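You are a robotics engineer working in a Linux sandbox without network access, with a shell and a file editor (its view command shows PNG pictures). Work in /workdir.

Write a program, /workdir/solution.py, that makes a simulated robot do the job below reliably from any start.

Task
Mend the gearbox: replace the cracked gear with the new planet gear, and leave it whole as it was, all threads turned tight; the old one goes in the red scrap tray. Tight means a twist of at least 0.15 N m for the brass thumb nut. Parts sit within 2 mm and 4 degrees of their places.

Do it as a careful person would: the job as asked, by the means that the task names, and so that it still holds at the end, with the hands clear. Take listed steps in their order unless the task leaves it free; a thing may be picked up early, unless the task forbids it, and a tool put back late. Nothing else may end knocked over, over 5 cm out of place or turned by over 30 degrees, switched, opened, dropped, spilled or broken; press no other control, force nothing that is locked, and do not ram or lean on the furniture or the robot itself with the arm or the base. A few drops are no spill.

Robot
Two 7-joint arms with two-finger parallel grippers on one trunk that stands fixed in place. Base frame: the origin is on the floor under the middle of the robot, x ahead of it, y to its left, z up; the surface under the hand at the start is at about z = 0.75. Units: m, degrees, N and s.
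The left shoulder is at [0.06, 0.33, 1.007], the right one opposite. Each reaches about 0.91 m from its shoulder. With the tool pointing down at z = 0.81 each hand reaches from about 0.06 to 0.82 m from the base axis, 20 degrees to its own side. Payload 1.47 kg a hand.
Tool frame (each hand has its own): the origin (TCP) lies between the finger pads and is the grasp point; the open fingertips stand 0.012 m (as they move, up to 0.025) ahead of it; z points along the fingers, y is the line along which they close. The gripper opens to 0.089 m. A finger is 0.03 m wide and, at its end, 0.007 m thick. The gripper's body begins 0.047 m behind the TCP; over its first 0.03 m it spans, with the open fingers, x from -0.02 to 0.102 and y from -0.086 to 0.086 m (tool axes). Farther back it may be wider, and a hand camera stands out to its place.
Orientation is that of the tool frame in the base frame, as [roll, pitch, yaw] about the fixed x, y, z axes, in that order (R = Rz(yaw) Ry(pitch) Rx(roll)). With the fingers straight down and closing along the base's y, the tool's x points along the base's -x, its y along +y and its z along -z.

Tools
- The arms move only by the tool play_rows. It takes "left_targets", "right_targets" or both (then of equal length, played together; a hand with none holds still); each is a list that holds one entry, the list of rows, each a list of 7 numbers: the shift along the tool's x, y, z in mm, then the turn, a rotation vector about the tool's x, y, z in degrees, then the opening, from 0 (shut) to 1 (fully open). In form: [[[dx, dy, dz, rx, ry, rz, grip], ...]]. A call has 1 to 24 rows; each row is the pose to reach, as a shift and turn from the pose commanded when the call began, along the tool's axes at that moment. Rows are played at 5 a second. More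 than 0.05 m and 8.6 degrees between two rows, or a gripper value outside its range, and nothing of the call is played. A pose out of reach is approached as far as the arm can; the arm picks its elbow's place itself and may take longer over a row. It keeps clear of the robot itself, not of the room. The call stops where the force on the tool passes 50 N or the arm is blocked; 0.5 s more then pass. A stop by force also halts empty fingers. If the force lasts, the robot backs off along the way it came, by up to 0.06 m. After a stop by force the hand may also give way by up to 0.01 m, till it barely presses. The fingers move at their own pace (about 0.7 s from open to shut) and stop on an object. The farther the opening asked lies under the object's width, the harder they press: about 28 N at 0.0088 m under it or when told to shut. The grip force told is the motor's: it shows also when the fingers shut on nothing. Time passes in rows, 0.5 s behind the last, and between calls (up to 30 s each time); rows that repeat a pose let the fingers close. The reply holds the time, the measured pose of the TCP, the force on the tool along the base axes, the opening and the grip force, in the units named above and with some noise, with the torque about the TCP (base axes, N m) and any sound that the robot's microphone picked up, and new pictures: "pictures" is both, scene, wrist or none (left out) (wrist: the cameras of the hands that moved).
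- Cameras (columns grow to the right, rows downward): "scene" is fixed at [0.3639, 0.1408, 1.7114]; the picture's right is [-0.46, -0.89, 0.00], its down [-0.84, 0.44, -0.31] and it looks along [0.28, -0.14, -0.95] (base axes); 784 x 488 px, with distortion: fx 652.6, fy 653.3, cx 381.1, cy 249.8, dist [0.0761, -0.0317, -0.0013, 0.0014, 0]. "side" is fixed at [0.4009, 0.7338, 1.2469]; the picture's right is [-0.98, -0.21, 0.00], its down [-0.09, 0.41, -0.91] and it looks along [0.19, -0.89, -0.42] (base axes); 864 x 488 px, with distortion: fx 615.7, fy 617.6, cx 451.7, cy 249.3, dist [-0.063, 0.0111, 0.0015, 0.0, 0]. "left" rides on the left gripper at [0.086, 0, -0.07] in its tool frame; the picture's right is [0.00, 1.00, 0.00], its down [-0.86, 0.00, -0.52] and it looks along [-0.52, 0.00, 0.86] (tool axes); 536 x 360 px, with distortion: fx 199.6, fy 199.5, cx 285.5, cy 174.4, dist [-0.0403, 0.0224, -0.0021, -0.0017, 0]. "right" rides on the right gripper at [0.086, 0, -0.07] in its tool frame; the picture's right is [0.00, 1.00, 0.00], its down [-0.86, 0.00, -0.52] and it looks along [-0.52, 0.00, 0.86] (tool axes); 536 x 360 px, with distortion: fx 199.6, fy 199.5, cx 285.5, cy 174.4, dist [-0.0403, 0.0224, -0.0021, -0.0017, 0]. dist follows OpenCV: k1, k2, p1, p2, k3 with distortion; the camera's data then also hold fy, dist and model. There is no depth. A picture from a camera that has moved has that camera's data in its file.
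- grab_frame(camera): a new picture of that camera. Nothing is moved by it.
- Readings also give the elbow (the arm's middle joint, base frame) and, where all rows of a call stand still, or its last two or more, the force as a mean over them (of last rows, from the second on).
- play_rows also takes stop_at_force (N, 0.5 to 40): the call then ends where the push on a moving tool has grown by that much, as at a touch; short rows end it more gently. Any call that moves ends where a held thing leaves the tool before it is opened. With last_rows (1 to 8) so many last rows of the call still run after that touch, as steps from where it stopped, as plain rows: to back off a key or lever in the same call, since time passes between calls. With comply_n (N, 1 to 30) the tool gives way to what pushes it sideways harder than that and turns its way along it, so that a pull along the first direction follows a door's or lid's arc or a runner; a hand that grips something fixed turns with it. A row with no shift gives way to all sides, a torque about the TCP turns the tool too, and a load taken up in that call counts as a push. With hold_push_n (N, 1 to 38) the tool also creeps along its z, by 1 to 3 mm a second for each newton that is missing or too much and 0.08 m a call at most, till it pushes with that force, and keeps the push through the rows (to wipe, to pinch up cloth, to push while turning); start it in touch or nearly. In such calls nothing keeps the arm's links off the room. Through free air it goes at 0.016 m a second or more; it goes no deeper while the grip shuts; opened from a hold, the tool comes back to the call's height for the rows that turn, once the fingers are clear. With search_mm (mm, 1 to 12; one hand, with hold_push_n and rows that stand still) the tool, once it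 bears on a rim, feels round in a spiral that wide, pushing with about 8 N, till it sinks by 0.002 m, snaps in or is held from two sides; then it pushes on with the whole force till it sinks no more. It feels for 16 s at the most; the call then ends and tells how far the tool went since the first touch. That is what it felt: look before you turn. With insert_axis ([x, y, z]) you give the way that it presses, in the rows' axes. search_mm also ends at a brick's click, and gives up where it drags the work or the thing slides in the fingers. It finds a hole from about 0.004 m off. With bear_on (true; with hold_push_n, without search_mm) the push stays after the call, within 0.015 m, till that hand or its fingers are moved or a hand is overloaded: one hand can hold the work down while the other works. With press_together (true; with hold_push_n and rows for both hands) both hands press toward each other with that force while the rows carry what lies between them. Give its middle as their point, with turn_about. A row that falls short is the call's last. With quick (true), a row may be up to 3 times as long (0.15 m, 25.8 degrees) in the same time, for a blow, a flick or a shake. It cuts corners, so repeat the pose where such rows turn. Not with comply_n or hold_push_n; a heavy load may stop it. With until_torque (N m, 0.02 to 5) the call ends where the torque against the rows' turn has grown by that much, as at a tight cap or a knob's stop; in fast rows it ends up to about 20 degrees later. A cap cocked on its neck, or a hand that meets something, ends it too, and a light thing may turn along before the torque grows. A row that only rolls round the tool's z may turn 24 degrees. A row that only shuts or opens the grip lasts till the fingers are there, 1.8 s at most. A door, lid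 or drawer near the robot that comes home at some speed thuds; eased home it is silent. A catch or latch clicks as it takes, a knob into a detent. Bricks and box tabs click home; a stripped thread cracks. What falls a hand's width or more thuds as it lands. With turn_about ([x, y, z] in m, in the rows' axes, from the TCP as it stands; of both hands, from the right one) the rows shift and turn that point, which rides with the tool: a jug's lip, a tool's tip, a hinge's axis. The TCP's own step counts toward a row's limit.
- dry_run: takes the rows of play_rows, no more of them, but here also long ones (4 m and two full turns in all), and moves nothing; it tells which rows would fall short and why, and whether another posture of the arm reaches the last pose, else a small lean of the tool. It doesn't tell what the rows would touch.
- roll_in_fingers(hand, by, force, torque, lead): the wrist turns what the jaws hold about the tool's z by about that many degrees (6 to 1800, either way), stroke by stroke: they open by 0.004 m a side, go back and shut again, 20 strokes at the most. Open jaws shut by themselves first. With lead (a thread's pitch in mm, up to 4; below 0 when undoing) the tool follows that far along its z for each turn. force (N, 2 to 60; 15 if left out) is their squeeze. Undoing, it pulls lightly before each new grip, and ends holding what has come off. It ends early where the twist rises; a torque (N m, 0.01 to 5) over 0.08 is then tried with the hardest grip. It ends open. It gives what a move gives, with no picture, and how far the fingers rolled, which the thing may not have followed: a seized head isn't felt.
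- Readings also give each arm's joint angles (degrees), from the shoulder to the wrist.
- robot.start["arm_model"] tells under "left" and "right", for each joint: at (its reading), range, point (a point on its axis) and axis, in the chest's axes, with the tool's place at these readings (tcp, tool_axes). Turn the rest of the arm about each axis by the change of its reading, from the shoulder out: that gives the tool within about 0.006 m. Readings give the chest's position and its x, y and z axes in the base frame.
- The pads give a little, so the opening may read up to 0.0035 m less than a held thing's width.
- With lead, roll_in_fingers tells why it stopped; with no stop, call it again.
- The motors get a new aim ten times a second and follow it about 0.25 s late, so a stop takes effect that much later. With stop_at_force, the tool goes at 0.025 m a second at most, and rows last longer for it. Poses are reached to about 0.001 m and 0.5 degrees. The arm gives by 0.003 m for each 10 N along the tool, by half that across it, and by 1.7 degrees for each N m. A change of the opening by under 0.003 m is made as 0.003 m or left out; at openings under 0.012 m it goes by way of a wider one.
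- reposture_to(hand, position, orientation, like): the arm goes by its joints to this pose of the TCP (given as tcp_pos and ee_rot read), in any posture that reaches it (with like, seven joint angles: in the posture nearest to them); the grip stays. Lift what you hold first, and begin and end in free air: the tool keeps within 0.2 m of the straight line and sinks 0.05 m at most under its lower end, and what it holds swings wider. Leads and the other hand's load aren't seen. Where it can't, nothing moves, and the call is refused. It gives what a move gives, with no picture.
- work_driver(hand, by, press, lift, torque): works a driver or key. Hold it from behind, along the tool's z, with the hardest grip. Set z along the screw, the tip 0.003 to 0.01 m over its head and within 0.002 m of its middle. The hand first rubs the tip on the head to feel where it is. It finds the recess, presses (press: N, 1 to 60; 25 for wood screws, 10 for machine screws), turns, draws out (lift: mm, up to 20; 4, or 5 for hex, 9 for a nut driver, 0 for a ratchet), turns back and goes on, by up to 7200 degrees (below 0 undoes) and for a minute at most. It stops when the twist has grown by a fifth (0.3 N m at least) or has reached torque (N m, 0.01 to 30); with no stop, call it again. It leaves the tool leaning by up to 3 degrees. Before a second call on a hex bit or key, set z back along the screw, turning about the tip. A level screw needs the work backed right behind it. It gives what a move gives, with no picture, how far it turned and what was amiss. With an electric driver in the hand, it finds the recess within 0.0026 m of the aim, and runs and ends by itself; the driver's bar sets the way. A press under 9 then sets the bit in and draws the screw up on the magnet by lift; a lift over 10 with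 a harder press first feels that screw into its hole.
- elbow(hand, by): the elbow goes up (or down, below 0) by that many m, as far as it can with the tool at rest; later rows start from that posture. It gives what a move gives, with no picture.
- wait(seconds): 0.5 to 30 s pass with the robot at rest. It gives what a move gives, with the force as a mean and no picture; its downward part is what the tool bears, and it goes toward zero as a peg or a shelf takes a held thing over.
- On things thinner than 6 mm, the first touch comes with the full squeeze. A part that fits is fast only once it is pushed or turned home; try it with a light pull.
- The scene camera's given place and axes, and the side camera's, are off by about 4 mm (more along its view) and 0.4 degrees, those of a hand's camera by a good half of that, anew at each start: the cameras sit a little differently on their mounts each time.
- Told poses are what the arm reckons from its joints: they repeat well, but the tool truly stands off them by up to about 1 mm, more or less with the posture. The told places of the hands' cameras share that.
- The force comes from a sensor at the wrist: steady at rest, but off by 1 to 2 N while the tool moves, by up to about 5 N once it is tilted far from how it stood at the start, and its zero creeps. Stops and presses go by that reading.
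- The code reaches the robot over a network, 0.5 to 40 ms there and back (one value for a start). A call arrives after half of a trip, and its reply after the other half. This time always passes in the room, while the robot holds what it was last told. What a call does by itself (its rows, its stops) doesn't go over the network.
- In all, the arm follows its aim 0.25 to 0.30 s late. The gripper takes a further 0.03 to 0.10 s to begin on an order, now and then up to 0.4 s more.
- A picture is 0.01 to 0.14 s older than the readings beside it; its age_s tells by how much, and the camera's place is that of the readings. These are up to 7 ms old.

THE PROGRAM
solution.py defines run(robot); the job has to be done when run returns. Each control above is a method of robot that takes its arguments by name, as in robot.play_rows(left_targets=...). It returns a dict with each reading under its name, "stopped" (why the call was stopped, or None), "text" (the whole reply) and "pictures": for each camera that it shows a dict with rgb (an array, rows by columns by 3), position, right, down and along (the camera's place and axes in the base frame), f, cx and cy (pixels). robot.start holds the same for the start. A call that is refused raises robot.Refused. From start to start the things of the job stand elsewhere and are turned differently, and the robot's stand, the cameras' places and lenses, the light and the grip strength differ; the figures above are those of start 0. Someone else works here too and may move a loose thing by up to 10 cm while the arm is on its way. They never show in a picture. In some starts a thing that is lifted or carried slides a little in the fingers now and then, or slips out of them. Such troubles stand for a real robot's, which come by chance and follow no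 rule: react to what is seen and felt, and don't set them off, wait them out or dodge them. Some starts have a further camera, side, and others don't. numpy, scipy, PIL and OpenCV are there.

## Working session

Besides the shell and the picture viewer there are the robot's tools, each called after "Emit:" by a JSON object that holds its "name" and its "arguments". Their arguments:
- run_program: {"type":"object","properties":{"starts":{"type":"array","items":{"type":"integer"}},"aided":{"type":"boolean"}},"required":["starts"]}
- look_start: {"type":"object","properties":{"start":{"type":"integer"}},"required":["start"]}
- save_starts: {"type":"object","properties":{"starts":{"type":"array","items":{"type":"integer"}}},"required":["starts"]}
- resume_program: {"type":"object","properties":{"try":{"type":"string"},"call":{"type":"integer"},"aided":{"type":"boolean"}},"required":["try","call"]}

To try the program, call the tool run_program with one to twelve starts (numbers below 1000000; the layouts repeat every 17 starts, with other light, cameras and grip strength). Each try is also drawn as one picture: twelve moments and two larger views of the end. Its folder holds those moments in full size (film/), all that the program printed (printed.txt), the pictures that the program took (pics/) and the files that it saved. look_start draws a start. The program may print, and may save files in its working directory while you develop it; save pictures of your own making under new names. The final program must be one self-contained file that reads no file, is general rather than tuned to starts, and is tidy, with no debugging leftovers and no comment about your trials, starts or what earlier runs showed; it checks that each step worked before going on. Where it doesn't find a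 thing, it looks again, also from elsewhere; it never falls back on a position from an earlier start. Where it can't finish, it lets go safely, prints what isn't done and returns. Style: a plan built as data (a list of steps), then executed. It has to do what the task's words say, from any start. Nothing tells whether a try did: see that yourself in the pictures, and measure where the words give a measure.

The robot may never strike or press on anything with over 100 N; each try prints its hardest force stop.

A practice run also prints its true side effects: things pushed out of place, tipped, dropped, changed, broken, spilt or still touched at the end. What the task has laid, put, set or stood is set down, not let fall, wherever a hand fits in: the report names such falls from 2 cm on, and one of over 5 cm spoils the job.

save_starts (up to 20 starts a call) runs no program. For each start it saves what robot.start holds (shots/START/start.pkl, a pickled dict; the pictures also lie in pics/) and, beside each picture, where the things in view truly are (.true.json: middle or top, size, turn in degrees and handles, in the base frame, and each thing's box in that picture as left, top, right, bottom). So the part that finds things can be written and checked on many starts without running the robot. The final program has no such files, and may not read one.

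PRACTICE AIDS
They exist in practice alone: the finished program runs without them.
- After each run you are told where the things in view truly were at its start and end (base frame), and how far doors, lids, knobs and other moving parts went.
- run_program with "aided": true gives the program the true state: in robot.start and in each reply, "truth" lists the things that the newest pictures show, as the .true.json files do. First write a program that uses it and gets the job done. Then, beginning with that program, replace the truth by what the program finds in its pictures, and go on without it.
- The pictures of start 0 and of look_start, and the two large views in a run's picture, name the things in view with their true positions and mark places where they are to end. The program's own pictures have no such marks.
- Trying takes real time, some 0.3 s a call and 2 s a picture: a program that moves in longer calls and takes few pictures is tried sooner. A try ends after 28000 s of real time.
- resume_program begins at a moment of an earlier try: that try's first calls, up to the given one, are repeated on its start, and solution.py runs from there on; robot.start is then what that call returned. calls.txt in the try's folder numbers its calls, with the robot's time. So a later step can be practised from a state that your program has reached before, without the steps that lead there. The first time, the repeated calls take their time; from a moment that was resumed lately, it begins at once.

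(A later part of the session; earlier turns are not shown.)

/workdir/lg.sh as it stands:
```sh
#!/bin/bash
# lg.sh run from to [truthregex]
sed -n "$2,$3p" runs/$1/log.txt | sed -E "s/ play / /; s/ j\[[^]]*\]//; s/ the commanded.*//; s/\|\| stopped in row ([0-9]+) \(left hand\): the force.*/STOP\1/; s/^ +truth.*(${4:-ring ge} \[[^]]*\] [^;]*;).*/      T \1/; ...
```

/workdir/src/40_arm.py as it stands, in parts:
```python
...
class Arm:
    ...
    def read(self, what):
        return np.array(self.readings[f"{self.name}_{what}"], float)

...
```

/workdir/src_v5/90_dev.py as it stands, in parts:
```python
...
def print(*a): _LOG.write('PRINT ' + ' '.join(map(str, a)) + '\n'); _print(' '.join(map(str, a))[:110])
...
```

Emit:
{"name": "run_program", "arguments": {"starts": [75,76,77,78,79,80,81,82,83,84,85,86], "aided": false}}

```text
start 75: the program ran to its end; ended at 850 s after 486 calls; force stops 0; side effects: none; picture: runs/032_start75/film.png
truly, at the start (base frame, m): sun gear middle [0.636, 0.03, 0.811], turned -90.0 degrees; planet gear middle [0.666, 0.03, 0.811], turned 10.0 degrees; planet gear middle [0.749, -0.088, 0.762], turned -171.0 degrees; planet gear middle [0.621, 0.004, 0.811], turned -110.0 degrees; ring gear middle [0.636, 0.03, 0.811], turned -90.0 degrees; gearbox cover middle [0.636, 0.03, 0.826], turned -90.0 degrees; brass thumb nut middle [0.666, 0.03, 0.837], turned -90.0 degrees; brass thumb nut middle [0.621, 0.056, 0.837], turned -90.0 degrees; brass thumb nut middle [0.621, 0.004, 0.837], turned -90.0 degrees; cracked gear middle [0.621, 0.056, 0.811], turned 130.0 degrees; scrap top [0.62, -0.134, 0.756], turned 148.0 degrees; nozzle case middle [0.521, 0.365, 0.773], turned -90.0 degrees; red scrap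 tray middle [0.62, -0.134, 0.763], turned 148.0 degrees; glue stick middle [0.611, 0.365, 0.793], turned -90.0 degrees; grease pot middle [0.521, 0.445, 0.771], turned -90.0 degrees; cleaner bottle middle [0.611, 0.445, 0.8], turned -90.0 degrees
truly, at the end (base frame, m): sun gear middle [0.636, 0.03, 0.811], turned -89.0 degrees; planet gear middle [0.666, 0.03, 0.811], turned 10.0 degrees; planet gear middle [0.621, 0.056, 0.811], turned -151.0 degrees; planet gear middle [0.621, 0.004, 0.811], turned -110.0 degrees; ring gear middle [0.636, 0.03, 0.811], turned -90.0 degrees; gearbox cover middle [0.636, 0.031, 0.826], turned -90.0 degrees; brass thumb nut middle [0.666, 0.03, 0.837], turned -12.0 degrees; brass thumb nut middle [0.621, 0.056, 0.837], turned -35.0 degrees; brass thumb nut middle [0.621, 0.004, 0.837], turned -29.0 degrees; cracked gear middle [0.617, -0.131, 0.766], turned 5.0 degrees; scrap top [0.621, -0.132, 0.756], turned 148.0 degrees; nozzle case middle [0.521, 0.365, 0.773], turned -90.0 degrees; glue stick middle [0.611, 0.365, 0.793], turned -90.0 degrees; grease pot middle [0.521, 0.445, 0.771], turned -90.0 degrees; cleaner bottle middle [0.611, 0.445, 0.8], turned -90.0 degrees
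the gearbox is mended

start 76: the program ran to its end; ended at 855 s after 499 calls; force stops 0; side effects: none; picture: runs/032_start76/film.png
truly, at the start (base frame, m): sun gear middle [0.586, 0.08, 0.811], turned -90.0 degrees; planet gear middle [0.616, 0.08, 0.811], turned 10.0 degrees; planet gear middle [0.596, -0.028, 0.762], turned -158.0 degrees; planet gear middle [0.571, 0.054, 0.811], turned -110.0 degrees; ring gear middle [0.586, 0.08, 0.811], turned -90.0 degrees; gearbox cover middle [0.586, 0.08, 0.826], turned -90.0 degrees; brass thumb nut middle [0.616, 0.08, 0.837], turned -90.0 degrees; brass thumb nut middle [0.571, 0.106, 0.837], turned -90.0 degrees; brass thumb nut middle [0.571, 0.054, 0.837], turned -90.0 degrees; cracked gear middle [0.571, 0.106, 0.811], turned 130.0 degrees; scrap top [0.716, -0.09, 0.756], turned -90.0 degrees; nozzle case middle [0.471, 0.415, 0.773], turned -90.0 degrees; glue stick middle [0.561, 0.415, 0.793], turned -90.0 degrees; grease pot middle [0.471, 0.495, 0.771], turned -90.0 degrees; cleaner bottle middle [0.561, 0.495, 0.8], turned -90.0 degrees
truly, at the end (base frame, m): sun gear middle [0.586, 0.08, 0.811], turned -89.0 degrees; planet gear middle [0.616, 0.08, 0.811], turned 11.0 degrees; planet gear middle [0.571, 0.106, 0.811], turned -151.0 degrees; planet gear middle [0.571, 0.054, 0.811], turned -111.0 degrees; ring gear middle [0.586, 0.081, 0.811], turned -90.0 degrees; gearbox cover middle [0.586, 0.08, 0.826], turned -90.0 degrees; brass thumb nut middle [0.616, 0.08, 0.837], turned -24.0 degrees; brass thumb nut middle [0.571, 0.106, 0.837], turned -57.0 degrees; brass thumb nut middle [0.571, 0.054, 0.837], turned -25.0 degrees; cracked gear middle [0.71, -0.085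, 0.766], turned 96.0 degrees; scrap top [0.716, -0.09, 0.756], turned -90.0 degrees; nozzle case middle [0.471, 0.415, 0.773], turned -90.0 degrees; glue stick middle [0.561, 0.415, 0.793], turned -90.0 degrees; cleaner bottle middle [0.561, 0.495, 0.8], turned -90.0 degrees
trying again: the third nut slipped out of the fingers
the gearbox is mended

start 77: the program ran to its end; ended at 865 s after 500 calls; force stops 0; side effects: none; picture: runs/032_start77/film.png
truly, at the start (base frame, m): sun gear middle [0.586, 0.08, 0.811], turned -90.0 degrees; planet gear middle [0.616, 0.08, 0.811], turned 10.0 degrees; planet gear middle [0.581, 0.179, 0.762], turned -20.0 degrees; planet gear middle [0.571, 0.054, 0.811], turned -110.0 degrees; ring gear middle [0.586, 0.08, 0.811], turned -90.0 degrees; gearbox cover middle [0.586, 0.08, 0.826], turned -90.0 degrees; brass thumb nut middle [0.616, 0.08, 0.837], turned -90.0 degrees; brass thumb nut middle [0.571, 0.106, 0.837], turned -90.0 degrees; brass thumb nut middle [0.571, 0.054, 0.837], turned -90.0 degrees; cracked gear middle [0.571, 0.106, 0.811], turned 130.0 degrees; scrap top [0.506, -0.053, 0.756], turned 55.0 degrees; red scrap tray middle [0.506, -0.053, 0.763], turned 55.0 degrees; nozzle case middle [0.471, 0.415, 0.773], turned -90.0 degrees
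truly, at the end (base frame, m): sun gear middle [0.586, 0.08, 0.811], turned -90.0 degrees; planet gear middle [0.616, 0.08, 0.811], turned 11.0 degrees; planet gear middle [0.571, 0.106, 0.811], turned -29.0 degrees; planet gear middle [0.571, 0.055, 0.811], turned -111.0 degrees; ring gear middle [0.586, 0.081, 0.811], turned -90.0 degrees; gearbox cover middle [0.586, 0.08, 0.826], turned -90.0 degrees; brass thumb nut middle [0.616, 0.08, 0.837], turned -21.0 degrees; brass thumb nut middle [0.571, 0.106, 0.837], turned -40.0 degrees; brass thumb nut middle [0.571, 0.054, 0.837], turned -119.0 degrees; cracked gear middle [0.506, -0.056, 0.766], turned 135.0 degrees; scrap top [0.506, -0.053, 0.756], turned 55.0 degrees; nozzle case middle [0.471, 0.415, 0.773], turned -90.0 degrees; glue stick middle [0.561, 0.415, 0.793], turned -90.0 degrees; grease pot middle [0.471, 0.495, 0.771], turned -90.0 degrees; cleaner bottle middle [0.561, 0.495, 0.8], turned -90.0 degrees
trying again: the third nut slipped out of the fingers
trying again: the fingers did not get hold of the new gear
the gearbox is mended

start 78: the program ran to its end; ended at 750 s after 451 calls; force stops 0; side effects: none; picture: runs/032_start78/film.png
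truly, at the start (base frame, m): sun gear middle [0.586, 0.03, 0.811], turned -90.0 degrees; planet gear middle [0.616, 0.03, 0.811], turned 10.0 degrees; planet gear middle [0.516, -0.05, 0.762], turned 154.0 degrees; planet gear middle [0.571, 0.004, 0.811], turned -110.0 degrees; ring gear middle [0.586, 0.03, 0.811], turned -90.0 degrees; gearbox cover middle [0.586, 0.03, 0.826], turned -90.0 degrees; brass thumb nut middle [0.616, 0.03, 0.837], turned -90.0 degrees; brass thumb nut middle [0.571, 0.056, 0.837], turned -90.0 degrees; brass thumb nut middle [0.571, 0.004, 0.837], turned -90.0 degrees; cracked gear middle [0.571, 0.056, 0.811], turned 130.0 degrees; scrap top [0.695, 0.026, 0.756], turned 145.0 degrees; nozzle case middle [0.471, 0.365, 0.773], turned -90.0 degrees; glue stick middle [0.561, 0.365, 0.793], turned -90.0 degrees; grease pot middle [0.471, 0.445, 0.771], turned -90.0 degrees; red scrap tray middle [0.695, 0.026, 0.763], turned 145.0 degrees; cleaner bottle middle [0.561, 0.445, 0.8], turned -90.0 degrees
truly, at the end (base frame, m): sun gear middle [0.586, 0.03, 0.811], turned -91.0 degrees; planet gear middle [0.616, 0.03, 0.811], turned 10.0 degrees; planet gear middle [0.571, 0.056, 0.811], turned -150.0 degrees; planet gear middle [0.571, 0.004, 0.811], turned -110.0 degrees; ring gear middle [0.586, 0.03, 0.811], turned -90.0 degrees; gearbox cover middle [0.586, 0.03, 0.826], turned -90.0 degrees; brass thumb nut middle [0.616, 0.03, 0.837], turned -11.0 degrees; brass thumb nut middle [0.571, 0.056, 0.837], turned -30.0 degrees; brass thumb nut middle [0.571, 0.004, 0.837], turned -35.0 degrees; cracked gear middle [0.697, 0.025, 0.766], turned 42.0 degrees; scrap top [0.695, 0.026, 0.756], turned 145.0 degrees; nozzle case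 middle [0.471, 0.365, 0.773], turned -90.0 degrees; glue stick middle [0.561, 0.365, 0.793], turned -90.0 degrees; grease pot middle [0.471, 0.445, 0.771], turned -90.0 degrees; cleaner bottle middle [0.561, 0.445, 0.8], turned -90.0 degrees
the gearbox is mended

start 79: the program ran to its end; ended at 812 s after 482 calls; force stops 0; side effects: none; picture: runs/032_start79/film.png
truly, at the start (base frame, m): sun gear middle [0.586, 0.08, 0.811], turned -90.0 degrees; planet gear middle [0.616, 0.08, 0.811], turned 10.0 degrees; planet gear middle [0.652, 0.148, 0.762], turned -86.0 degrees; planet gear middle [0.571, 0.054, 0.811], turned -110.0 degrees; ring gear middle [0.586, 0.08, 0.811], turned -90.0 degrees; gearbox cover middle [0.586, 0.08, 0.826], turned -90.0 degrees; brass thumb nut middle [0.616, 0.08, 0.837], turned -90.0 degrees; brass thumb nut middle [0.571, 0.106, 0.837], turned -90.0 degrees; brass thumb nut middle [0.571, 0.054, 0.837], turned -90.0 degrees; cracked gear middle [0.571, 0.106, 0.811], turned 130.0 degrees; scrap top [0.716, -0.09, 0.756], turned -90.0 degrees; nozzle case middle [0.471, 0.415, 0.773], turned -90.0 degrees; glue stick middle [0.561, 0.415, 0.793], turned -90.0 degrees; grease pot middle [0.471, 0.495, 0.771], turned -90.0 degrees; cleaner bottle middle [0.561, 0.495, 0.8], turned -90.0 degrees
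truly, at the end (base frame, m): sun gear middle [0.586, 0.08, 0.811], turned -90.0 degrees; planet gear middle [0.616, 0.08, 0.811], turned 10.0 degrees; planet gear middle [0.571, 0.106, 0.811], turned -170.0 degrees; planet gear middle [0.571, 0.054, 0.811], turned -110.0 degrees; ring gear middle [0.586, 0.08, 0.811], turned -90.0 degrees; gearbox cover middle [0.586, 0.08, 0.826], turned -90.0 degrees; brass thumb nut middle [0.616, 0.08, 0.837], turned -25.0 degrees; brass thumb nut middle [0.571, 0.106, 0.837], turned -30.0 degrees; brass thumb nut middle [0.571, 0.054, 0.837], turned -25.0 degrees; cracked gear middle [0.713, -0.086, 0.766], turned 96.0 degrees; scrap top [0.716, -0.09, 0.756], turned -90.0 degrees; nozzle case middle [0.471, 0.415, 0.773], turned -90.0 degrees; glue stick middle [0.561, 0.415, 0.793], turned -90.0 degrees; grease pot middle [0.471, 0.495, 0.771], turned -90.0 degrees; cleaner bottle middle [0.561, 0.495, 0.8], turned -90.0 degrees
trying again: the fingers did not get hold of the cover
the gearbox is mended

start 80: the program ran to its end; ended at 829 s after 484 calls; force stops 0; side effects: none; picture: runs/032_start80/film.png
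truly, at the start (base frame, m): sun gear middle [0.636, 0.03, 0.811], turned -90.0 degrees; planet gear middle [0.666, 0.03, 0.811], turned 10.0 degrees; planet gear middle [0.728, 0.054, 0.762], turned 176.0 degrees; planet gear middle [0.621, 0.004, 0.811], turned -110.0 degrees; ring gear middle [0.636, 0.03, 0.811], turned -90.0 degrees; gearbox cover middle [0.636, 0.03, 0.826], turned -90.0 degrees; brass thumb nut middle [0.666, 0.03, 0.837], turned -90.0 degrees; brass thumb nut middle [0.621, 0.056, 0.837], turned -90.0 degrees; brass thumb nut middle [0.621, 0.004, 0.837], turned -90.0 degrees; cracked gear middle [0.621, 0.056, 0.811], turned 130.0 degrees; scrap top [0.679, -0.125, 0.756], turned -153.0 degrees; nozzle case middle [0.521, 0.365, 0.773], turned -90.0 degrees; red scrap tray middle [0.679, -0.125, 0.763], turned -153.0 degrees; glue stick middle [0.611, 0.365, 0.793], turned -90.0 degrees; grease pot middle [0.521, 0.445, 0.771], turned -90.0 degrees; cleaner bottle middle [0.611, 0.445, 0.8], turned -90.0 degrees
truly, at the end (base frame, m): sun gear middle [0.636, 0.03, 0.811], turned -89.0 degrees; planet gear middle [0.666, 0.03, 0.811], turned 10.0 degrees; planet gear middle [0.621, 0.056, 0.811], turned -90.0 degrees; planet gear middle [0.621, 0.004, 0.811], turned -110.0 degrees; ring gear middle [0.636, 0.031, 0.811], turned -90.0 degrees; gearbox cover middle [0.636, 0.03, 0.826], turned -90.0 degrees; brass thumb nut middle [0.666, 0.03, 0.837], turned -10.0 degrees; brass thumb nut middle [0.621, 0.056, 0.837], turned -39.0 degrees; brass thumb nut middle [0.621, 0.004, 0.837], turned -27.0 degrees; cracked gear middle [0.676, -0.125, 0.766], turned 90.0 degrees; scrap top [0.679, -0.125, 0.756], turned -153.0 degrees; nozzle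 case middle [0.521, 0.365, 0.773], turned -90.0 degrees; glue stick middle [0.611, 0.365, 0.793], turned -90.0 degrees; grease pot middle [0.521, 0.445, 0.771], turned -90.0 degrees; cleaner bottle middle [0.611, 0.445, 0.8], turned -90.0 degrees
the gearbox is mended

start 81: the program ran to its end; ended at 759 s after 454 calls; force stops 0; side effects: none; picture: runs/032_start81/film.png
truly, at the start (base frame, m): sun gear middle [0.586, -0.02, 0.811], turned -90.0 degrees; planet gear middle [0.616, -0.02, 0.811], turned 10.0 degrees; planet gear middle [0.426, -0.091, 0.76], turned 101.0 degrees; planet gear middle [0.571, -0.046, 0.811], turned -110.0 degrees; ring gear middle [0.586, -0.02, 0.811], turned -90.0 degrees; gearbox cover middle [0.586, -0.02, 0.826], turned -90.0 degrees; brass thumb nut middle [0.616, -0.02, 0.837], turned -90.0 degrees; brass thumb nut middle [0.571, 0.006, 0.837], turned -90.0 degrees; brass thumb nut middle [0.571, -0.046, 0.837], turned -90.0 degrees; cracked gear middle [0.571, 0.006, 0.811], turned 130.0 degrees; scrap top [0.543, 0.101, 0.756], turned -17.0 degrees; nozzle case middle [0.471, 0.315, 0.773], turned -90.0 degrees; glue stick middle [0.561, 0.315, 0.793], turned -90.0 degrees; red scrap tray middle [0.543, 0.101, 0.763], turned -17.0 degrees; grease pot middle [0.471, 0.395, 0.771], turned -90.0 degrees; cleaner bottle middle [0.561, 0.395, 0.8], turned -90.0 degrees
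truly, at the end (base frame, m): sun gear middle [0.586, -0.02, 0.811], turned -90.0 degrees; planet gear middle [0.616, -0.02, 0.811], turned 10.0 degrees; planet gear middle [0.571, 0.006, 0.811], turned 110.0 degrees; planet gear middle [0.571, -0.046, 0.811], turned -110.0 degrees; ring gear middle [0.586, -0.02, 0.811], turned -90.0 degrees; gearbox cover middle [0.586, -0.02, 0.826], turned -90.0 degrees; brass thumb nut middle [0.616, -0.02, 0.837], turned 24.0 degrees; brass thumb nut middle [0.571, 0.006, 0.837], turned -21.0 degrees; brass thumb nut middle [0.571, -0.046, 0.837], turned -67.0 degrees; cracked gear middle [0.545, 0.1, 0.766], turned 170.0 degrees; scrap top [0.543, 0.101, 0.756], turned -17.0 degrees; nozzle case middle [0.471, 0.315, 0.773], turned -90.0 degrees; glue stick middle [0.561, 0.315, 0.793], turned -90.0 degrees; grease pot middle [0.471, 0.395, 0.771], turned -90.0 degrees; cleaner bottle middle [0.561, 0.395, 0.8], turned -90.0 degrees
the gearbox is mended

start 82: the program ran to its end; ended at 784 s after 467 calls; force stops 0; side effects: none; picture: runs/032_start82/film.png
truly, at the start (base frame, m): sun gear middle [0.686, 0.08, 0.811], turned -90.0 degrees; planet gear middle [0.716, 0.08, 0.811], turned 10.0 degrees; planet gear middle [0.641, 0.215, 0.762], turned 39.0 degrees; planet gear middle [0.671, 0.054, 0.811], turned -110.0 degrees; ring gear middle [0.686, 0.08, 0.811], turned -90.0 degrees; gearbox cover middle [0.686, 0.08, 0.826], turned -90.0 degrees; brass thumb nut middle [0.716, 0.08, 0.837], turned -90.0 degrees; brass thumb nut middle [0.671, 0.106, 0.837], turned -90.0 degrees; brass thumb nut middle [0.671, 0.054, 0.837], turned -90.0 degrees; cracked gear middle [0.671, 0.106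, 0.811], turned 130.0 degrees; scrap top [0.683, -0.119, 0.756], turned 150.0 degrees; nozzle case middle [0.571, 0.415, 0.773], turned -90.0 degrees; glue stick middle [0.661, 0.415, 0.793], turned -90.0 degrees; grease pot middle [0.571, 0.495, 0.771], turned -90.0 degrees
truly, at the end (base frame, m): sun gear middle [0.686, 0.08, 0.811], turned -90.0 degrees; planet gear middle [0.716, 0.08, 0.811], turned 10.0 degrees; planet gear middle [0.671, 0.106, 0.811], turned 29.0 degrees; planet gear middle [0.671, 0.054, 0.811], turned -110.0 degrees; ring gear middle [0.686, 0.08, 0.811], turned -90.0 degrees; gearbox cover middle [0.686, 0.08, 0.826], turned -90.0 degrees; brass thumb nut middle [0.716, 0.08, 0.837], turned -21.0 degrees; brass thumb nut middle [0.671, 0.106, 0.837], turned -39.0 degrees; brass thumb nut middle [0.671, 0.054, 0.837], turned -47.0 degrees; cracked gear middle [0.682, -0.122, 0.766], turned 12.0 degrees; scrap top [0.683, -0.119, 0.756], turned 150.0 degrees; nozzle case middle [0.571, 0.415, 0.773], turned -90.0 degrees
the gearbox is mended

start 83: the program ran to its end; ended at 838 s after 473 calls; force stops 0; side effects: none; picture: runs/032_start83/film.png
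truly, at the start (base frame, m): sun gear middle [0.586, 0.08, 0.811], turned -90.0 degrees; planet gear middle [0.616, 0.08, 0.811], turned 10.0 degrees; planet gear middle [0.532, -0.181, 0.762], turned -137.0 degrees; planet gear middle [0.571, 0.054, 0.811], turned -110.0 degrees; ring gear middle [0.586, 0.08, 0.811], turned -90.0 degrees; gearbox cover middle [0.586, 0.08, 0.826], turned -90.0 degrees; brass thumb nut middle [0.616, 0.08, 0.837], turned -90.0 degrees; brass thumb nut middle [0.571, 0.106, 0.837], turned -90.0 degrees; brass thumb nut middle [0.571, 0.054, 0.837], turned -90.0 degrees; cracked gear middle [0.571, 0.106, 0.811], turned 130.0 degrees; scrap top [0.705, -0.014, 0.756], turned -99.0 degrees; nozzle case middle [0.471, 0.415, 0.773], turned -90.0 degrees; glue stick middle [0.561, 0.415, 0.793], turned -90.0 degrees; grease pot middle [0.471, 0.495, 0.771], turned -90.0 degrees; red scrap tray middle [0.705, -0.014, 0.763], turned -99.0 degrees; cleaner bottle middle [0.561, 0.495, 0.8], turned -90.0 degrees
truly, at the end (base frame, m): sun gear middle [0.586, 0.08, 0.811], turned -89.0 degrees; planet gear middle [0.616, 0.08, 0.811], turned 12.0 degrees; planet gear middle [0.571, 0.106, 0.811], turned -113.0 degrees; planet gear middle [0.571, 0.054, 0.811], turned -113.0 degrees; ring gear middle [0.586, 0.081, 0.811], turned -90.0 degrees; gearbox cover middle [0.586, 0.08, 0.826], turned -90.0 degrees; brass thumb nut middle [0.616, 0.08, 0.837], turned -73.0 degrees; brass thumb nut middle [0.571, 0.106, 0.837], turned -34.0 degrees; brass thumb nut middle [0.571, 0.054, 0.837], turned -26.0 degrees; cracked gear middle [0.701, -0.013, 0.766], turned 120.0 degrees; scrap top [0.705, -0.014, 0.756], turned -99.0 degrees;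 nozzle case middle [0.471, 0.415, 0.773], turned -90.0 degrees; glue stick middle [0.561, 0.415, 0.793], turned -90.0 degrees; grease pot middle [0.471, 0.495, 0.771], turned -90.0 degrees; cleaner bottle middle [0.561, 0.495, 0.8], turned -90.0 degrees
the gearbox is mended

start 84: the program ran to its end; ended at 771 s after 468 calls; force stops 0; side effects: none; picture: runs/032_start84/film.png
truly, at the start (base frame, m): sun gear middle [0.586, 0.08, 0.811], turned -90.0 degrees; planet gear middle [0.616, 0.08, 0.811], turned 10.0 degrees; planet gear middle [0.534, -0.051, 0.762], turned -134.0 degrees; planet gear middle [0.571, 0.054, 0.811], turned -110.0 degrees; ring gear middle [0.586, 0.08, 0.811], turned -90.0 degrees; gearbox cover middle [0.586, 0.08, 0.826], turned -90.0 degrees; brass thumb nut middle [0.616, 0.08, 0.837], turned -90.0 degrees; brass thumb nut middle [0.571, 0.106, 0.837], turned -90.0 degrees; brass thumb nut middle [0.571, 0.054, 0.837], turned -90.0 degrees; cracked gear middle [0.571, 0.106, 0.811], turned 130.0 degrees; scrap top [0.636, -0.097, 0.756], turned -8.0 degrees; red scrap tray middle [0.636, -0.097, 0.763], turned -8.0 degrees; nozzle case middle [0.471, 0.415, 0.773], turned -90.0 degrees; glue stick middle [0.561, 0.415, 0.793], turned -90.0 degrees
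truly, at the end (base frame, m): sun gear middle [0.586, 0.08, 0.811], turned -90.0 degrees; planet gear middle [0.616, 0.08, 0.811], turned 10.0 degrees; planet gear middle [0.571, 0.106, 0.811], turned -111.0 degrees; planet gear middle [0.571, 0.054, 0.811], turned -110.0 degrees; ring gear middle [0.586, 0.08, 0.811], turned -90.0 degrees; gearbox cover middle [0.586, 0.08, 0.826], turned -90.0 degrees; brass thumb nut middle [0.616, 0.08, 0.837], turned -61.0 degrees; brass thumb nut middle [0.571, 0.106, 0.837], turned -39.0 degrees; brass thumb nut middle [0.571, 0.054, 0.837], turned -29.0 degrees; cracked gear middle [0.636, -0.099, 0.766], turned 65.0 degrees; scrap top [0.636, -0.097, 0.756], turned -8.0 degrees; nozzle case middle [0.471, 0.415, 0.773], turned -90.0 degrees; glue stick middle [0.561, 0.415, 0.793], turned -90.0 degrees; grease pot middle [0.471, 0.495, 0.771], turned -90.0 degrees; cleaner bottle middle [0.561, 0.495, 0.8], turned -90.0 degrees
trying again: the fingers did not get hold of the first nut
the gearbox is mended

start 85: the program ran to its end; ended at 793 s after 463 calls; force stops 0; side effects: none; picture: runs/032_start85/film.png
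truly, at the start (base frame, m): sun gear middle [0.586, 0.03, 0.811], turned -90.0 degrees; planet gear middle [0.616, 0.03, 0.811], turned 10.0 degrees; planet gear middle [0.583, 0.2, 0.762], turned 28.0 degrees; planet gear middle [0.571, 0.004, 0.811], turned -110.0 degrees; ring gear middle [0.586, 0.03, 0.811], turned -90.0 degrees; gearbox cover middle [0.586, 0.03, 0.826], turned -90.0 degrees; brass thumb nut middle [0.616, 0.03, 0.837], turned -90.0 degrees; brass thumb nut middle [0.571, 0.056, 0.837], turned -90.0 degrees; brass thumb nut middle [0.571, 0.004, 0.837], turned -90.0 degrees; cracked gear middle [0.571, 0.056, 0.811], turned 130.0 degrees; scrap top [0.693, -0.154, 0.756], turned 91.0 degrees; nozzle case middle [0.471, 0.365, 0.773], turned -90.0 degrees; glue stick middle [0.561, 0.365, 0.793], turned -90.0 degrees; grease pot middle [0.471, 0.445, 0.771], turned -90.0 degrees; cleaner bottle middle [0.561, 0.445, 0.8], turned -90.0 degrees
truly, at the end (base frame, m): sun gear middle [0.586, 0.03, 0.811], turned -90.0 degrees; planet gear middle [0.616, 0.03, 0.811], turned 10.0 degrees; planet gear middle [0.571, 0.056, 0.811], turned 10.0 degrees; planet gear middle [0.571, 0.004, 0.811], turned -110.0 degrees; ring gear middle [0.586, 0.03, 0.811], turned -90.0 degrees; gearbox cover middle [0.586, 0.03, 0.826], turned -90.0 degrees; brass thumb nut middle [0.616, 0.03, 0.837], turned -12.0 degrees; brass thumb nut middle [0.571, 0.056, 0.837], turned -22.0 degrees; brass thumb nut middle [0.571, 0.004, 0.837], turned -22.0 degrees; cracked gear middle [0.688, -0.151, 0.766], turned 110.0 degrees; scrap top [0.693, -0.154, 0.756], turned 91.0 degrees; nozzle case middle [0.471, 0.365, 0.773], turned -90.0 degrees; glue stick middle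 [0.561, 0.365, 0.793], turned -90.0 degrees; grease pot middle [0.471, 0.445, 0.771], turned -90.0 degrees; cleaner bottle middle [0.561, 0.445, 0.8], turned -90.0 degrees
the gearbox is mended

start 86: the program ran to its end; ended at 884 s after 511 calls; force stops 0; side effects: none; picture: runs/032_start86/film.png
truly, at the start (base frame, m): sun gear middle [0.586, 0.08, 0.811], turned -90.0 degrees; planet gear middle [0.616, 0.08, 0.811], turned 10.0 degrees; planet gear middle [0.497, 0.144, 0.762], turned 4.0 degrees; planet gear middle [0.571, 0.054, 0.811], turned -110.0 degrees; ring gear middle [0.586, 0.08, 0.811], turned -90.0 degrees; gearbox cover middle [0.586, 0.08, 0.826], turned -90.0 degrees; brass thumb nut middle [0.616, 0.08, 0.837], turned -90.0 degrees; brass thumb nut middle [0.571, 0.106, 0.837], turned -90.0 degrees; brass thumb nut middle [0.571, 0.054, 0.837], turned -90.0 degrees; cracked gear middle [0.571, 0.106, 0.811], turned 130.0 degrees; scrap top [0.699, -0.052, 0.756], turned 94.0 degrees; red scrap tray middle [0.699, -0.052, 0.763], turned 94.0 degrees; nozzle case middle [0.471, 0.415, 0.773], turned -90.0 degrees; glue stick middle [0.561, 0.415, 0.793], turned -90.0 degrees
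truly, at the end (base frame, m): sun gear middle [0.586, 0.08, 0.811], turned -90.0 degrees; planet gear middle [0.616, 0.08, 0.811], turned 10.0 degrees; planet gear middle [0.571, 0.107, 0.811], turned -170.0 degrees; planet gear middle [0.571, 0.054, 0.811], turned -110.0 degrees; ring gear middle [0.586, 0.08, 0.811], turned -90.0 degrees; gearbox cover middle [0.586, 0.08, 0.826], turned -90.0 degrees; brass thumb nut middle [0.616, 0.08, 0.837], turned -5.0 degrees; brass thumb nut middle [0.571, 0.106, 0.837], turned -40.0 degrees; brass thumb nut middle [0.571, 0.054, 0.837], turned -29.0 degrees; cracked gear middle [0.699, -0.051, 0.766], turned 100.0 degrees; scrap top [0.699, -0.052, 0.756], turned 94.0 degrees; nozzle case middle [0.471, 0.415, 0.773], turned -90.0 degrees; glue stick middle [0.561, 0.415, 0.793], turned -90.0 degrees; grease pot middle [0.471, 0.495, 0.771], turned -90.0 degrees; cleaner bottle middle [0.561, 0.495, 0.8], turned -90.0 degrees
trying again: the fingers did not get hold of the new gear
the gearbox is mended
```

View /workdir/runs/032_start77/film.png

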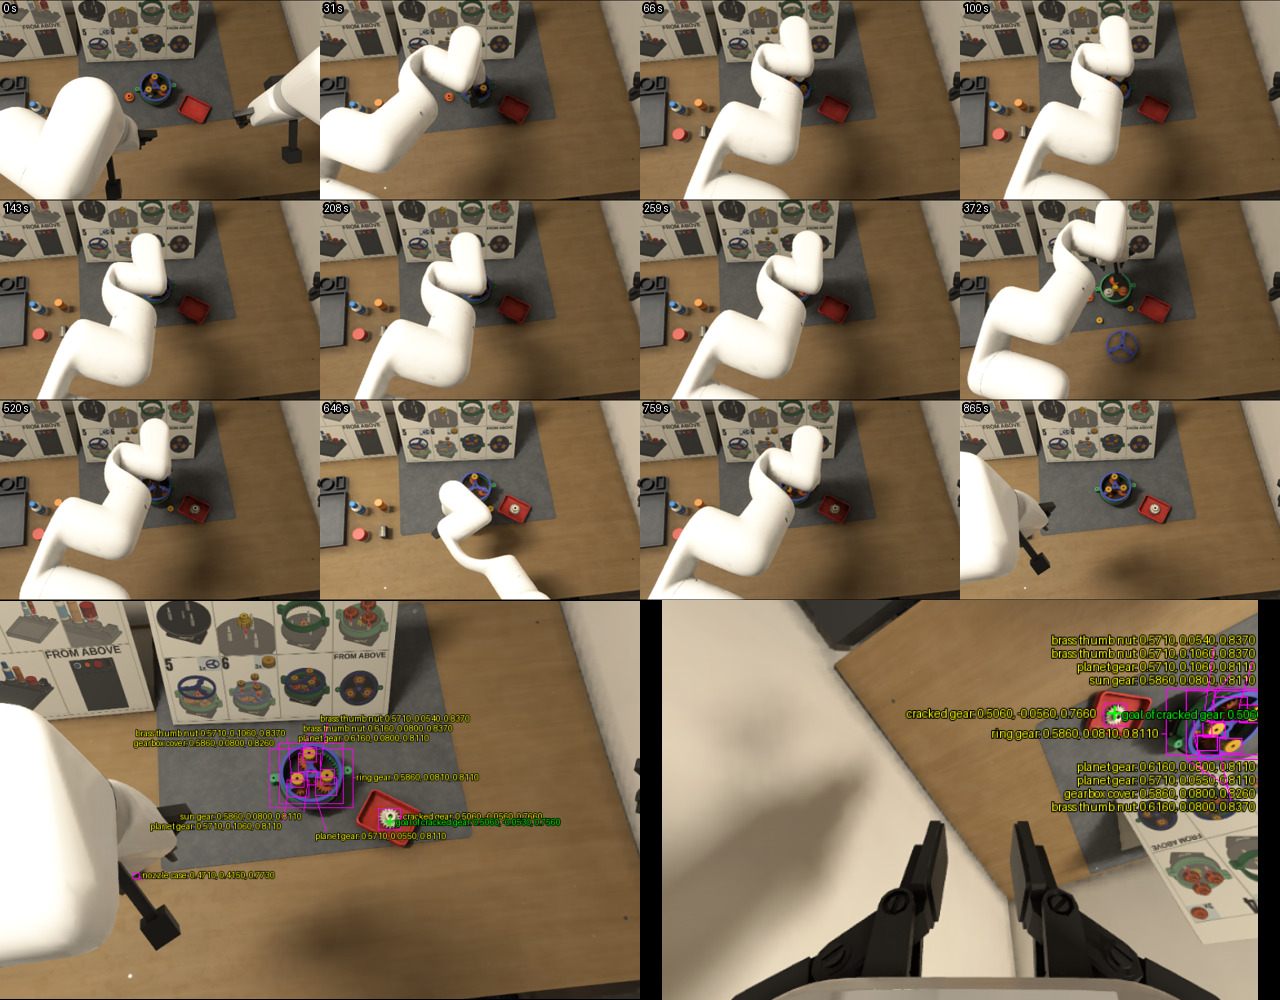

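```bash
cd /workdir && ls runs/032_start77 runs/032_start77/film && sed -n '440,446p' runs/032_start77/calls.txt | cut -c1-300; cat runs/032_start77/printed.txt
```

```text
runs/032_start77:
calls.txt
film
film.png
pics
printed.txt
solution.py

runs/032_start77/film:
00_0s.png
01_31s.png
02_66s.png
03_100s.png
04_143s.png
05_208s.png
06_259s.png
07_372s.png
08_520s.png
09_646s.png
10_759s.png
11_865s.png
440 754.6 s play_rows
441 757.1 s play_rows
442 759.1 s play_rows
443 759.1 s grab_frame
444 759.9 s play_rows
445 762.5 s play_rows
446 763.2 s play_rows
trying again: the third nut slipped out of the fingers
trying again: the fingers did not get hold of the new gear
the gearbox is mended
```

```bash
cd /workdir && python3 - <<'E'
import glob,re
import numpy as np
rows=[]
for d in sorted(glob.glob('runs/0[12]*_start*')):
    try: L=open(d+'/log.txt').read().split('\n')
    except: continue
    if any(l.startswith('INJ') for l in L): continue
    step=None; hist={}
    for l in L:
        if l.startswith('STEP'): step=l.split()[2].split('(')[0]
        if l.startswith('      truth'):
            ts=re.findall(r'(sun gea|planet |ring ge|cracked) \[([^\]]*)\] (-?\d+)/(\d+)',l)
            pl=[(int(y)) for n,p,y,t in ts if n=='planet ' and abs(int(p.split(',')[2])-811)<2]
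            if len(pl)>=2: hist[step]=([ (y-10+10)%20-10 for y in pl],[(p,y) for n,p,y,t in ts if n in('ring ge',)],[y for n,p,y,t in ts if n=='sun gea'])
    if 'look_over' in hist: rows.append((d[5:],hist))
print(len(rows))
for d,h in rows:
    m=max(abs(x) for x in h['look_over'][0])
    if m>=2: print(d,{k[:12]:v[0] for k,v in h.items() if k in('find_cracked_gear','scrap_cracked_gear','fit_new_gear','fit_cover','screw_on_nut','look_over')})
print(np.bincount([max(abs(x) for x in h['look_over'][0]) for d,h in rows]))
E
```

```text
0
[]
```

```bash
cd /workdir && grep -h "^STEP" runs/024_start30/log.txt | head -20; grep -h "truth" runs/024_start30/log.txt | tail -2 | cut -c1-500; grep -c truth runs/0[12]*_start*/log.txt | grep -v ":0" | wc -l
```

```text
STEP 0 tuck_elbows[] after call 0 t0
STEP 1 find_gearbox[] after call 2 t5
STEP 2 measure_gearbox[] after call 5 t8
STEP 3 take_stock[] after call 20 t34
STEP 4 take_off_nut[0] after call 29 t49
STEP 5 take_off_nut[1] after call 83 t134
STEP 6 take_off_nut[2] after call 139 t224
STEP 7 take_off_cover[] after call 197 t322
STEP 8 find_cracked_gear[] after call 211 t351
STEP 9 scrap_cracked_gear[] after call 213 t356
STEP 10 fit_new_gear[] after call 232 t387
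STEP 11 fit_cover[] after call 251 t433
STEP 12 screw_on_nut[0] after call 273 t473
STEP 13 screw_on_nut[1] after call 324 t565
STEP 14 screw_on_nut[2] after call 384 t667
STEP 15 look_over[] after call 555 t995
STEP 16 stand_back[] after call 565 t1012
      truth sun gea [586, -20, 811] -89/0; planet  [616, -20, 811] 12/0; planet  [571, 6, 811] 108/0; planet  [571, -45, 811] -113/0; ring ge [585, -19, 811] -90/0; gearbox [586, -20, 826] -90/0; brass t [616, -20, 837] 9/0; brass t [571, 6, 837] -34/0; brass t [571, -46, 837] 136/0; cracked [545, 101, 766] -99/0; red scr [543, 101, 763] -17/0
      truth sun gea [586, -20, 811] -89/0; planet  [616, -20, 811] 12/0; planet  [571, 6, 811] 108/0; planet  [571, -45, 811] -113/0; ring ge [585, -19, 811] -90/0; gearbox [586, -20, 826] -90/0; brass t [616, -20, 837] 9/0; brass t [571, 6, 837] -34/0; brass t [571, -46, 837] 136/0; cracked [545, 101, 766] -99/0; red scr [543, 101, 763] -17/0
113
```

```bash
cd /workdir && cat > t_planets.py <<'E'
import glob,re,sys
import numpy as np
rows=[]
for d in sorted(glob.glob(f'runs/{sys.argv[1]}_start*')):
    try: L=open(d+'/log.txt').read().split('\n')
    except: continue
    if any(l.startswith('INJ') for l in L): continue
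    step=None; hist={}
    for l in L:
        if l.startswith('STEP'): step=l.split()[2].split('[')[0]
        if l.startswith('      truth'):
            ts=re.findall(r'(sun gea|planet |ring ge|cracked) \[([^\]]*)\] (-?\d+)/(\d+)',l)
            pl=[(int(y)) for n,p,y,t in ts if n=='planet ' and abs(int(p.split(',')[2])-811)<2]
            if len(pl)>=2: hist[step]=([ (y-10+10)%20-10 for y in pl],[(p,y) for n,p,y,t in ts if n in('ring ge',)],[y for n,p,y,t in ts if n=='sun gea'])
    if 'look_over' in hist: rows.append((d[5:],hist))
print(len(rows))
for d,h in rows:
    m=max(abs(x) for x in h['look_over'][0])
    if m>=2: print(d,{k[:9]:v[0] for k,v in h.items() if k in('find_cracked_gear','scrap_cracked_gear','fit_new_gear','fit_cover','look_over')},h['look_over'][1:])
print(np.bincount([max(abs(x) for x in h['look_over'][0]) for d,h in rows]))
E
python3 t_planets.py '0[12]*'
```

```text
31
020_start25 {'find_crac': [0, 0], 'scrap_cra': [0, 0], 'fit_new_g': [0, 0], 'fit_cover': [-3, -2, 0], 'look_over': [-3, -2, 0]} ([('587, 80, 811', '-90')], ['-88'])
021_start31 {'find_crac': [0, 0], 'scrap_cra': [0, 0], 'fit_new_g': [0, 0], 'fit_cover': [1, -3, -3], 'look_over': [1, -3, -3]} ([('686, 81, 811', '-90')], ['-87'])
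024_start30 {'find_crac': [0, 0], 'scrap_cra': [0, 0], 'fit_new_g': [0, 0], 'fit_cover': [2, -2, -3], 'look_over': [2, -2, -3]} ([('585, -19, 811', '-90')], ['-89'])
024_start38 {'find_crac': [0, 0], 'scrap_cra': [0, -1], 'fit_new_g': [0, -1], 'fit_cover': [0, -2, -1], 'look_over': [0, -2, -1]} ([('636, -20, 811', '-90')], ['-87'])
[17 10  1  3]
```

```bash
cd /workdir && for r in 020_start25 021_start31 024_start30 024_start38; do echo "== $r"; a=$(grep -n "STEP.*fit_cover" runs/$r/log.txt | head -1 | cut -d: -f1); b=$(head -$a runs/$r/log.txt | grep -n "  present" | tail -1 | cut -d: -f1); W=150 ./lg.sh $r $((b-5)) $a 'planet  \[[0-9]+, -?[0-9]+, 8[3-9].\] [^;]*;' | grep -v "teeth(\|study_grasp\| measure("; done
```

```text
== 020_start25
 #270 t450 grab  camera=left || taken
 truth sun gea [586,80,811] -90/0; planet  [616,80,811] 10/0; planet  [572,106,852] -149/0; planet  [571,54,811] -110/0; ring ge [586,80,811] -90/0; g
 measure_held(new gear,pic270,[572.4 104.7 842.6],9.957) = ([572.8 104.5 842.6],-9.927)
 present(,[571.6 104.7 800.9],119.6) = None
 #271 t451 l n1 [-0.4,0.4,0.3,0,0,0.1,0] -> [572.8,102.2,878.3] [179.7,0,-60.4] F[-0.2,0.3,-0.1] T0.0 w18.0 
 #272 t452 l n2 [-0.1,0,16.6,0,0,0,0] -> [572.8,102.2,861.8] [179.7,0,-60.4] F[-0.1,0.2,0.2] T0.0 w18.0 stop_at_force=6
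 #273 t456 l n14 [0.1,-0.1,14.0,0,0,0,0] -> [572.7,102.2,847.7] [179.7,0,-60.4] F[-0.1,0.5,0] T0.0 w18.0 stop_at_force=2.5
 #274 t459 l n14 [-0.2,0.1,14.0,0,0,0.1,0] -> [572.8,102.2,838.2] [179.7,0,-60.4] F[-0.3,0,0.5] T0.01 w18.0 stop_at_force=2.5 STOP13
 #275 t460 l n1 [0,0,0,0,0,0,0.3] -> [572.8,102.2,838.2] [179.7,0,-60.4] F[-0.1,0.1,0.1] T0.0 w28.8 
 #276 t461 l n7 [0,0.1,6.0,0.3,0,0,0.3] -> [573.3,102.0,836.2] [-179.9,-0.2,-60.4] F[-0.1,0,0.8] T0.0 w28.8 stop_at_force=2.5 STOP6
 #277 t462 l n2 [0.2,-0.1,-53.7,-0.1,0,0,0.3] -> [572.2,101.8,889.4] [-179.9,-0.2,-60.4] F[-0.1,0.1,-0.6] T01 w28.8 
STEP 11 fit_cover[] after call 277 t462
== 021_start31
 truth sun gea [686,80,811] -89/0; planet  [716,80,811] 10/0; planet  [670,105,853] 39/0; planet  [671,54,811] -110/0; ring ge [686,80,811] -90/0; gea
 measure_held(new gear,pic276,[670.6 105.7 843.9],-10.35) = ([670.2 105.2 843.9],-1.116)
 present(,[670.8 106.1 801.4],120) = None
 #277 t469 l n2 [-0.3,-0.1,-0.4,0,0,9.5,0] -> [671.0,103.3,879.2] [179.9,-0.1,-69.8] F[-0.2,-0.1,-0.7] T0.0 w17.5 
 #278 t470 l n2 [0,-0.1,17.4,0,0,0,0] -> [671.4,103.6,861.8] [179.9,-0.1,-69.7] F[0,0.5,-0.7] T0.0 w17.5 stop_at_force=6
 #279 t474 l n14 [-0.1,0.2,14.1,0,0,0.1,0] -> [671.8,103.6,848.1] [179.9,-0.2,-69.7] F[-0.1,-0.3,-0.3] T0.0 w17.5 stop_at_force=2.5 STOP14
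 #280 t474 l n1 [0,0,-2.0,0.1,0,0,0] -> [671.5,103.2,849.8] [-179.6,-0.1,-69.7] F[1.0,-0.7,-0.8] T0.0 w17.5 
 #281 t475 l n1 [0.1,-0.3,0.3,-0.1,-0.2,-3.2,0] -> [671.7,102.8,850.2] [-179.6,0.2,-66.7] F[0.1,-0.6,-1.0] T0.0 w17.5 
 #282 t477 l n17 [0.4,0.4,15.8,-0.1,0,0,0] -> [671.8,103.2,846.9] [-179.6,0.3,-66.6] F[0.3,0.4,-0.6] T01 w17.5 stop_at_force=2.5 STOP5
 #283 t477 l n1 [0,-0.2,-2.0,-0.4,0,0,0] -> [671.9,103.2,848.9] [179.9,0.3,-66.6] F[0.6,0,-0.5] T0.0 w17.5 
 #284 t478 l n1 [-0.2,0.1,0,0,0.3,5.9,0] -> [671.8,102.9,848.8] [179.9,0,-72.7] F[-0.1,-0.1,-0.8] T0.0 w17.5 
 #285 t482 l n15 [0.4,0.1,14.8,0,0,0,0] -> [672.1,103.0,837.4] [179.9,0.1,-72.6] F[-0.1,0.1,0] T01 w17.5 stop_at_force=2.5 STOP15
 #286 t483 l n1 [0,0,0,0,0,0,0.3] -> [672.1,103.1,837.4] [179.9,0.1,-72.6] F[-0.3,0.1,-0.3] T0.0 w28.8 
 #287 t484 l n7 [-0.1,0,6.0,0.1,0.1,0,0.3] -> [671.9,103.3,835.8] [179.9,0.1,-72.6] F[0.2,0.1,-0.7] T0.0 w28.8 stop_at_force=2.5 STOP5
 #288 t485 l n2 [-0.1,0.1,-54.6,0.1,0,0,0.3] -> [671.4,103.6,890.4] [179.9,-0.4,-72.6] F[0.1,-0.1,-0.3] T01 w28.8 
STEP 11 fit_cover[] after call 288 t485
== 024_start30
 truth sun gea [586,-20,811] -90/0; planet  [616,-20,811] 10/0; planet  [570,6,852] 110/0; planet  [571,-46,811] -110/0; ring ge [586,-20,811] -90/0; 
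 measure_held(new gear,pic244,[570.6   6.9 843.1],9.953) = ([570.7   6.7 843.1],9.481)
 present(,[571.3   7.  800.9],119.7) = None
 #245 t406 l n1 [-0.2,-0.1,-0.1,0,0,-0.5,0] -> [572.0,4.7,879.5] [-179.7,-0.1,-59.7] F[0.1,0,-0.9] T0.0 w17.7 
 #246 t407 l n2 [0,-0.1,17.2,0,0,0,0] -> [573.0,4.9,862.6] [-179.7,-0.1,-59.8] F[-0.1,0,-0.8] T0.0 w17.7 stop_at_force=6
 #247 t409 l n15 [0.1,-0.2,14.3,0,0,0,0] -> [572.6,4.6,857.9] [-179.7,0,-59.8] F[-0.3,0.1,-0.8] T0.0 w17.7 stop_at_force=2.5 STOP8
 #248 t429 l n4 [0,0,0,0,0,0,0] -> [572.6,4.8,837.9] [-179.9,0,-60.5] F[0.5,-3.0,-1.9] T0.0 w17.7 hold_push_n=4 search_mm=2 || the left tool went sinc
 #249 t430 l n1 [0,0,0,0,0,0,0.3] -> [573.5,6.7,838.9] [-179.9,0,-60.0] F[0.1,0.1,-0.9] T0.0 w29.6 
 #250 t432 l n7 [-1.0,-1.5,5.2,-0.1,0,-0.4,0.3] -> [575.8,8.6,836.4] [-179.9,0,-59.5] F[-0.3,0.4,1.1] T01 w29.6 stop_at_force=2.5 STOP7
 #251 t433 l n2 [0,-0.1,-53.5,-0.1,0,0,0.3] -> [574.4,8.1,889.8] [179.9,0.2,-59.5] F[0,0.1,-0.8] T0.0 w29.6 
STEP 11 fit_cover[] after call 251 t433
== 024_start38
 truth sun gea [636,-20,811] -87/0; planet  [666,-20,811] 10/0; planet  [621,6,853] -172/0; planet  [621,-46,811] -111/0; ring ge [636,-20,811] -90/0;
 measure_held(new gear,pic417,[621.    5.5 843.7],8.348) = ([621.    5.5 843.7],8.606)
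 present(,[621.3   6.  801.2],119.9) = None
 #418 t799 l n1 [0,0,-0.4,0,0,0.3,0] -> [622.2,3.3,879.8] [-179.8,-0.2,-60.1] F[-0.7,0,-1.0] T0.0 w18.0 
 #419 t800 l n2 [0,0,17.5,0,0,0,0] -> [622.0,2.8,861.9] [-179.8,-0.2,-60.2] F[-0.5,0.2,-0.7] T0.0 w18.0 stop_at_force=6
 #420 t803 l n14 [0,0.2,14.1,0,0.1,-0.1,0] -> [622.0,3.1,847.6] [-179.8,-0.2,-60.1] F[0,0.1,-0.9] T0.01 w18.0 stop_at_force=2.5
 #421 t807 l n14 [0,-0.3,13.8,0,-0.1,0.1,0] -> [622.7,2.9,838.1] [179.9,0.2,-60.1] F[-0.7,-0.2,-0.4] T0.01 w18.0 stop_at_force=2.5 STOP14
 #422 t808 l n1 [0,0,0,0,0,0,0.3] -> [622.7,2.9,838.0] [179.9,0.2,-60.1] F[-0.8,0.1,-1.1] T0.02 w29.7 
 #423 t810 l n7 [-0.1,0,6.1,0.1,0.2,0,0.3] -> [622.8,3.0,835.9] [179.9,0.2,-60.1] F[-0.7,0.6,-0.5] T0.0 w29.7 stop_at_force=2.5 STOP6
 #424 t810 l n2 [-0.2,0.1,-54.3,0.1,0,0,0.3] -> [622.2,3.7,890.5] [-179.8,-0.1,-60.1] F[-0.6,0.1,-0.7] T0.0 w29.7 
STEP 11 fit_cover[] after call 424 t810
```

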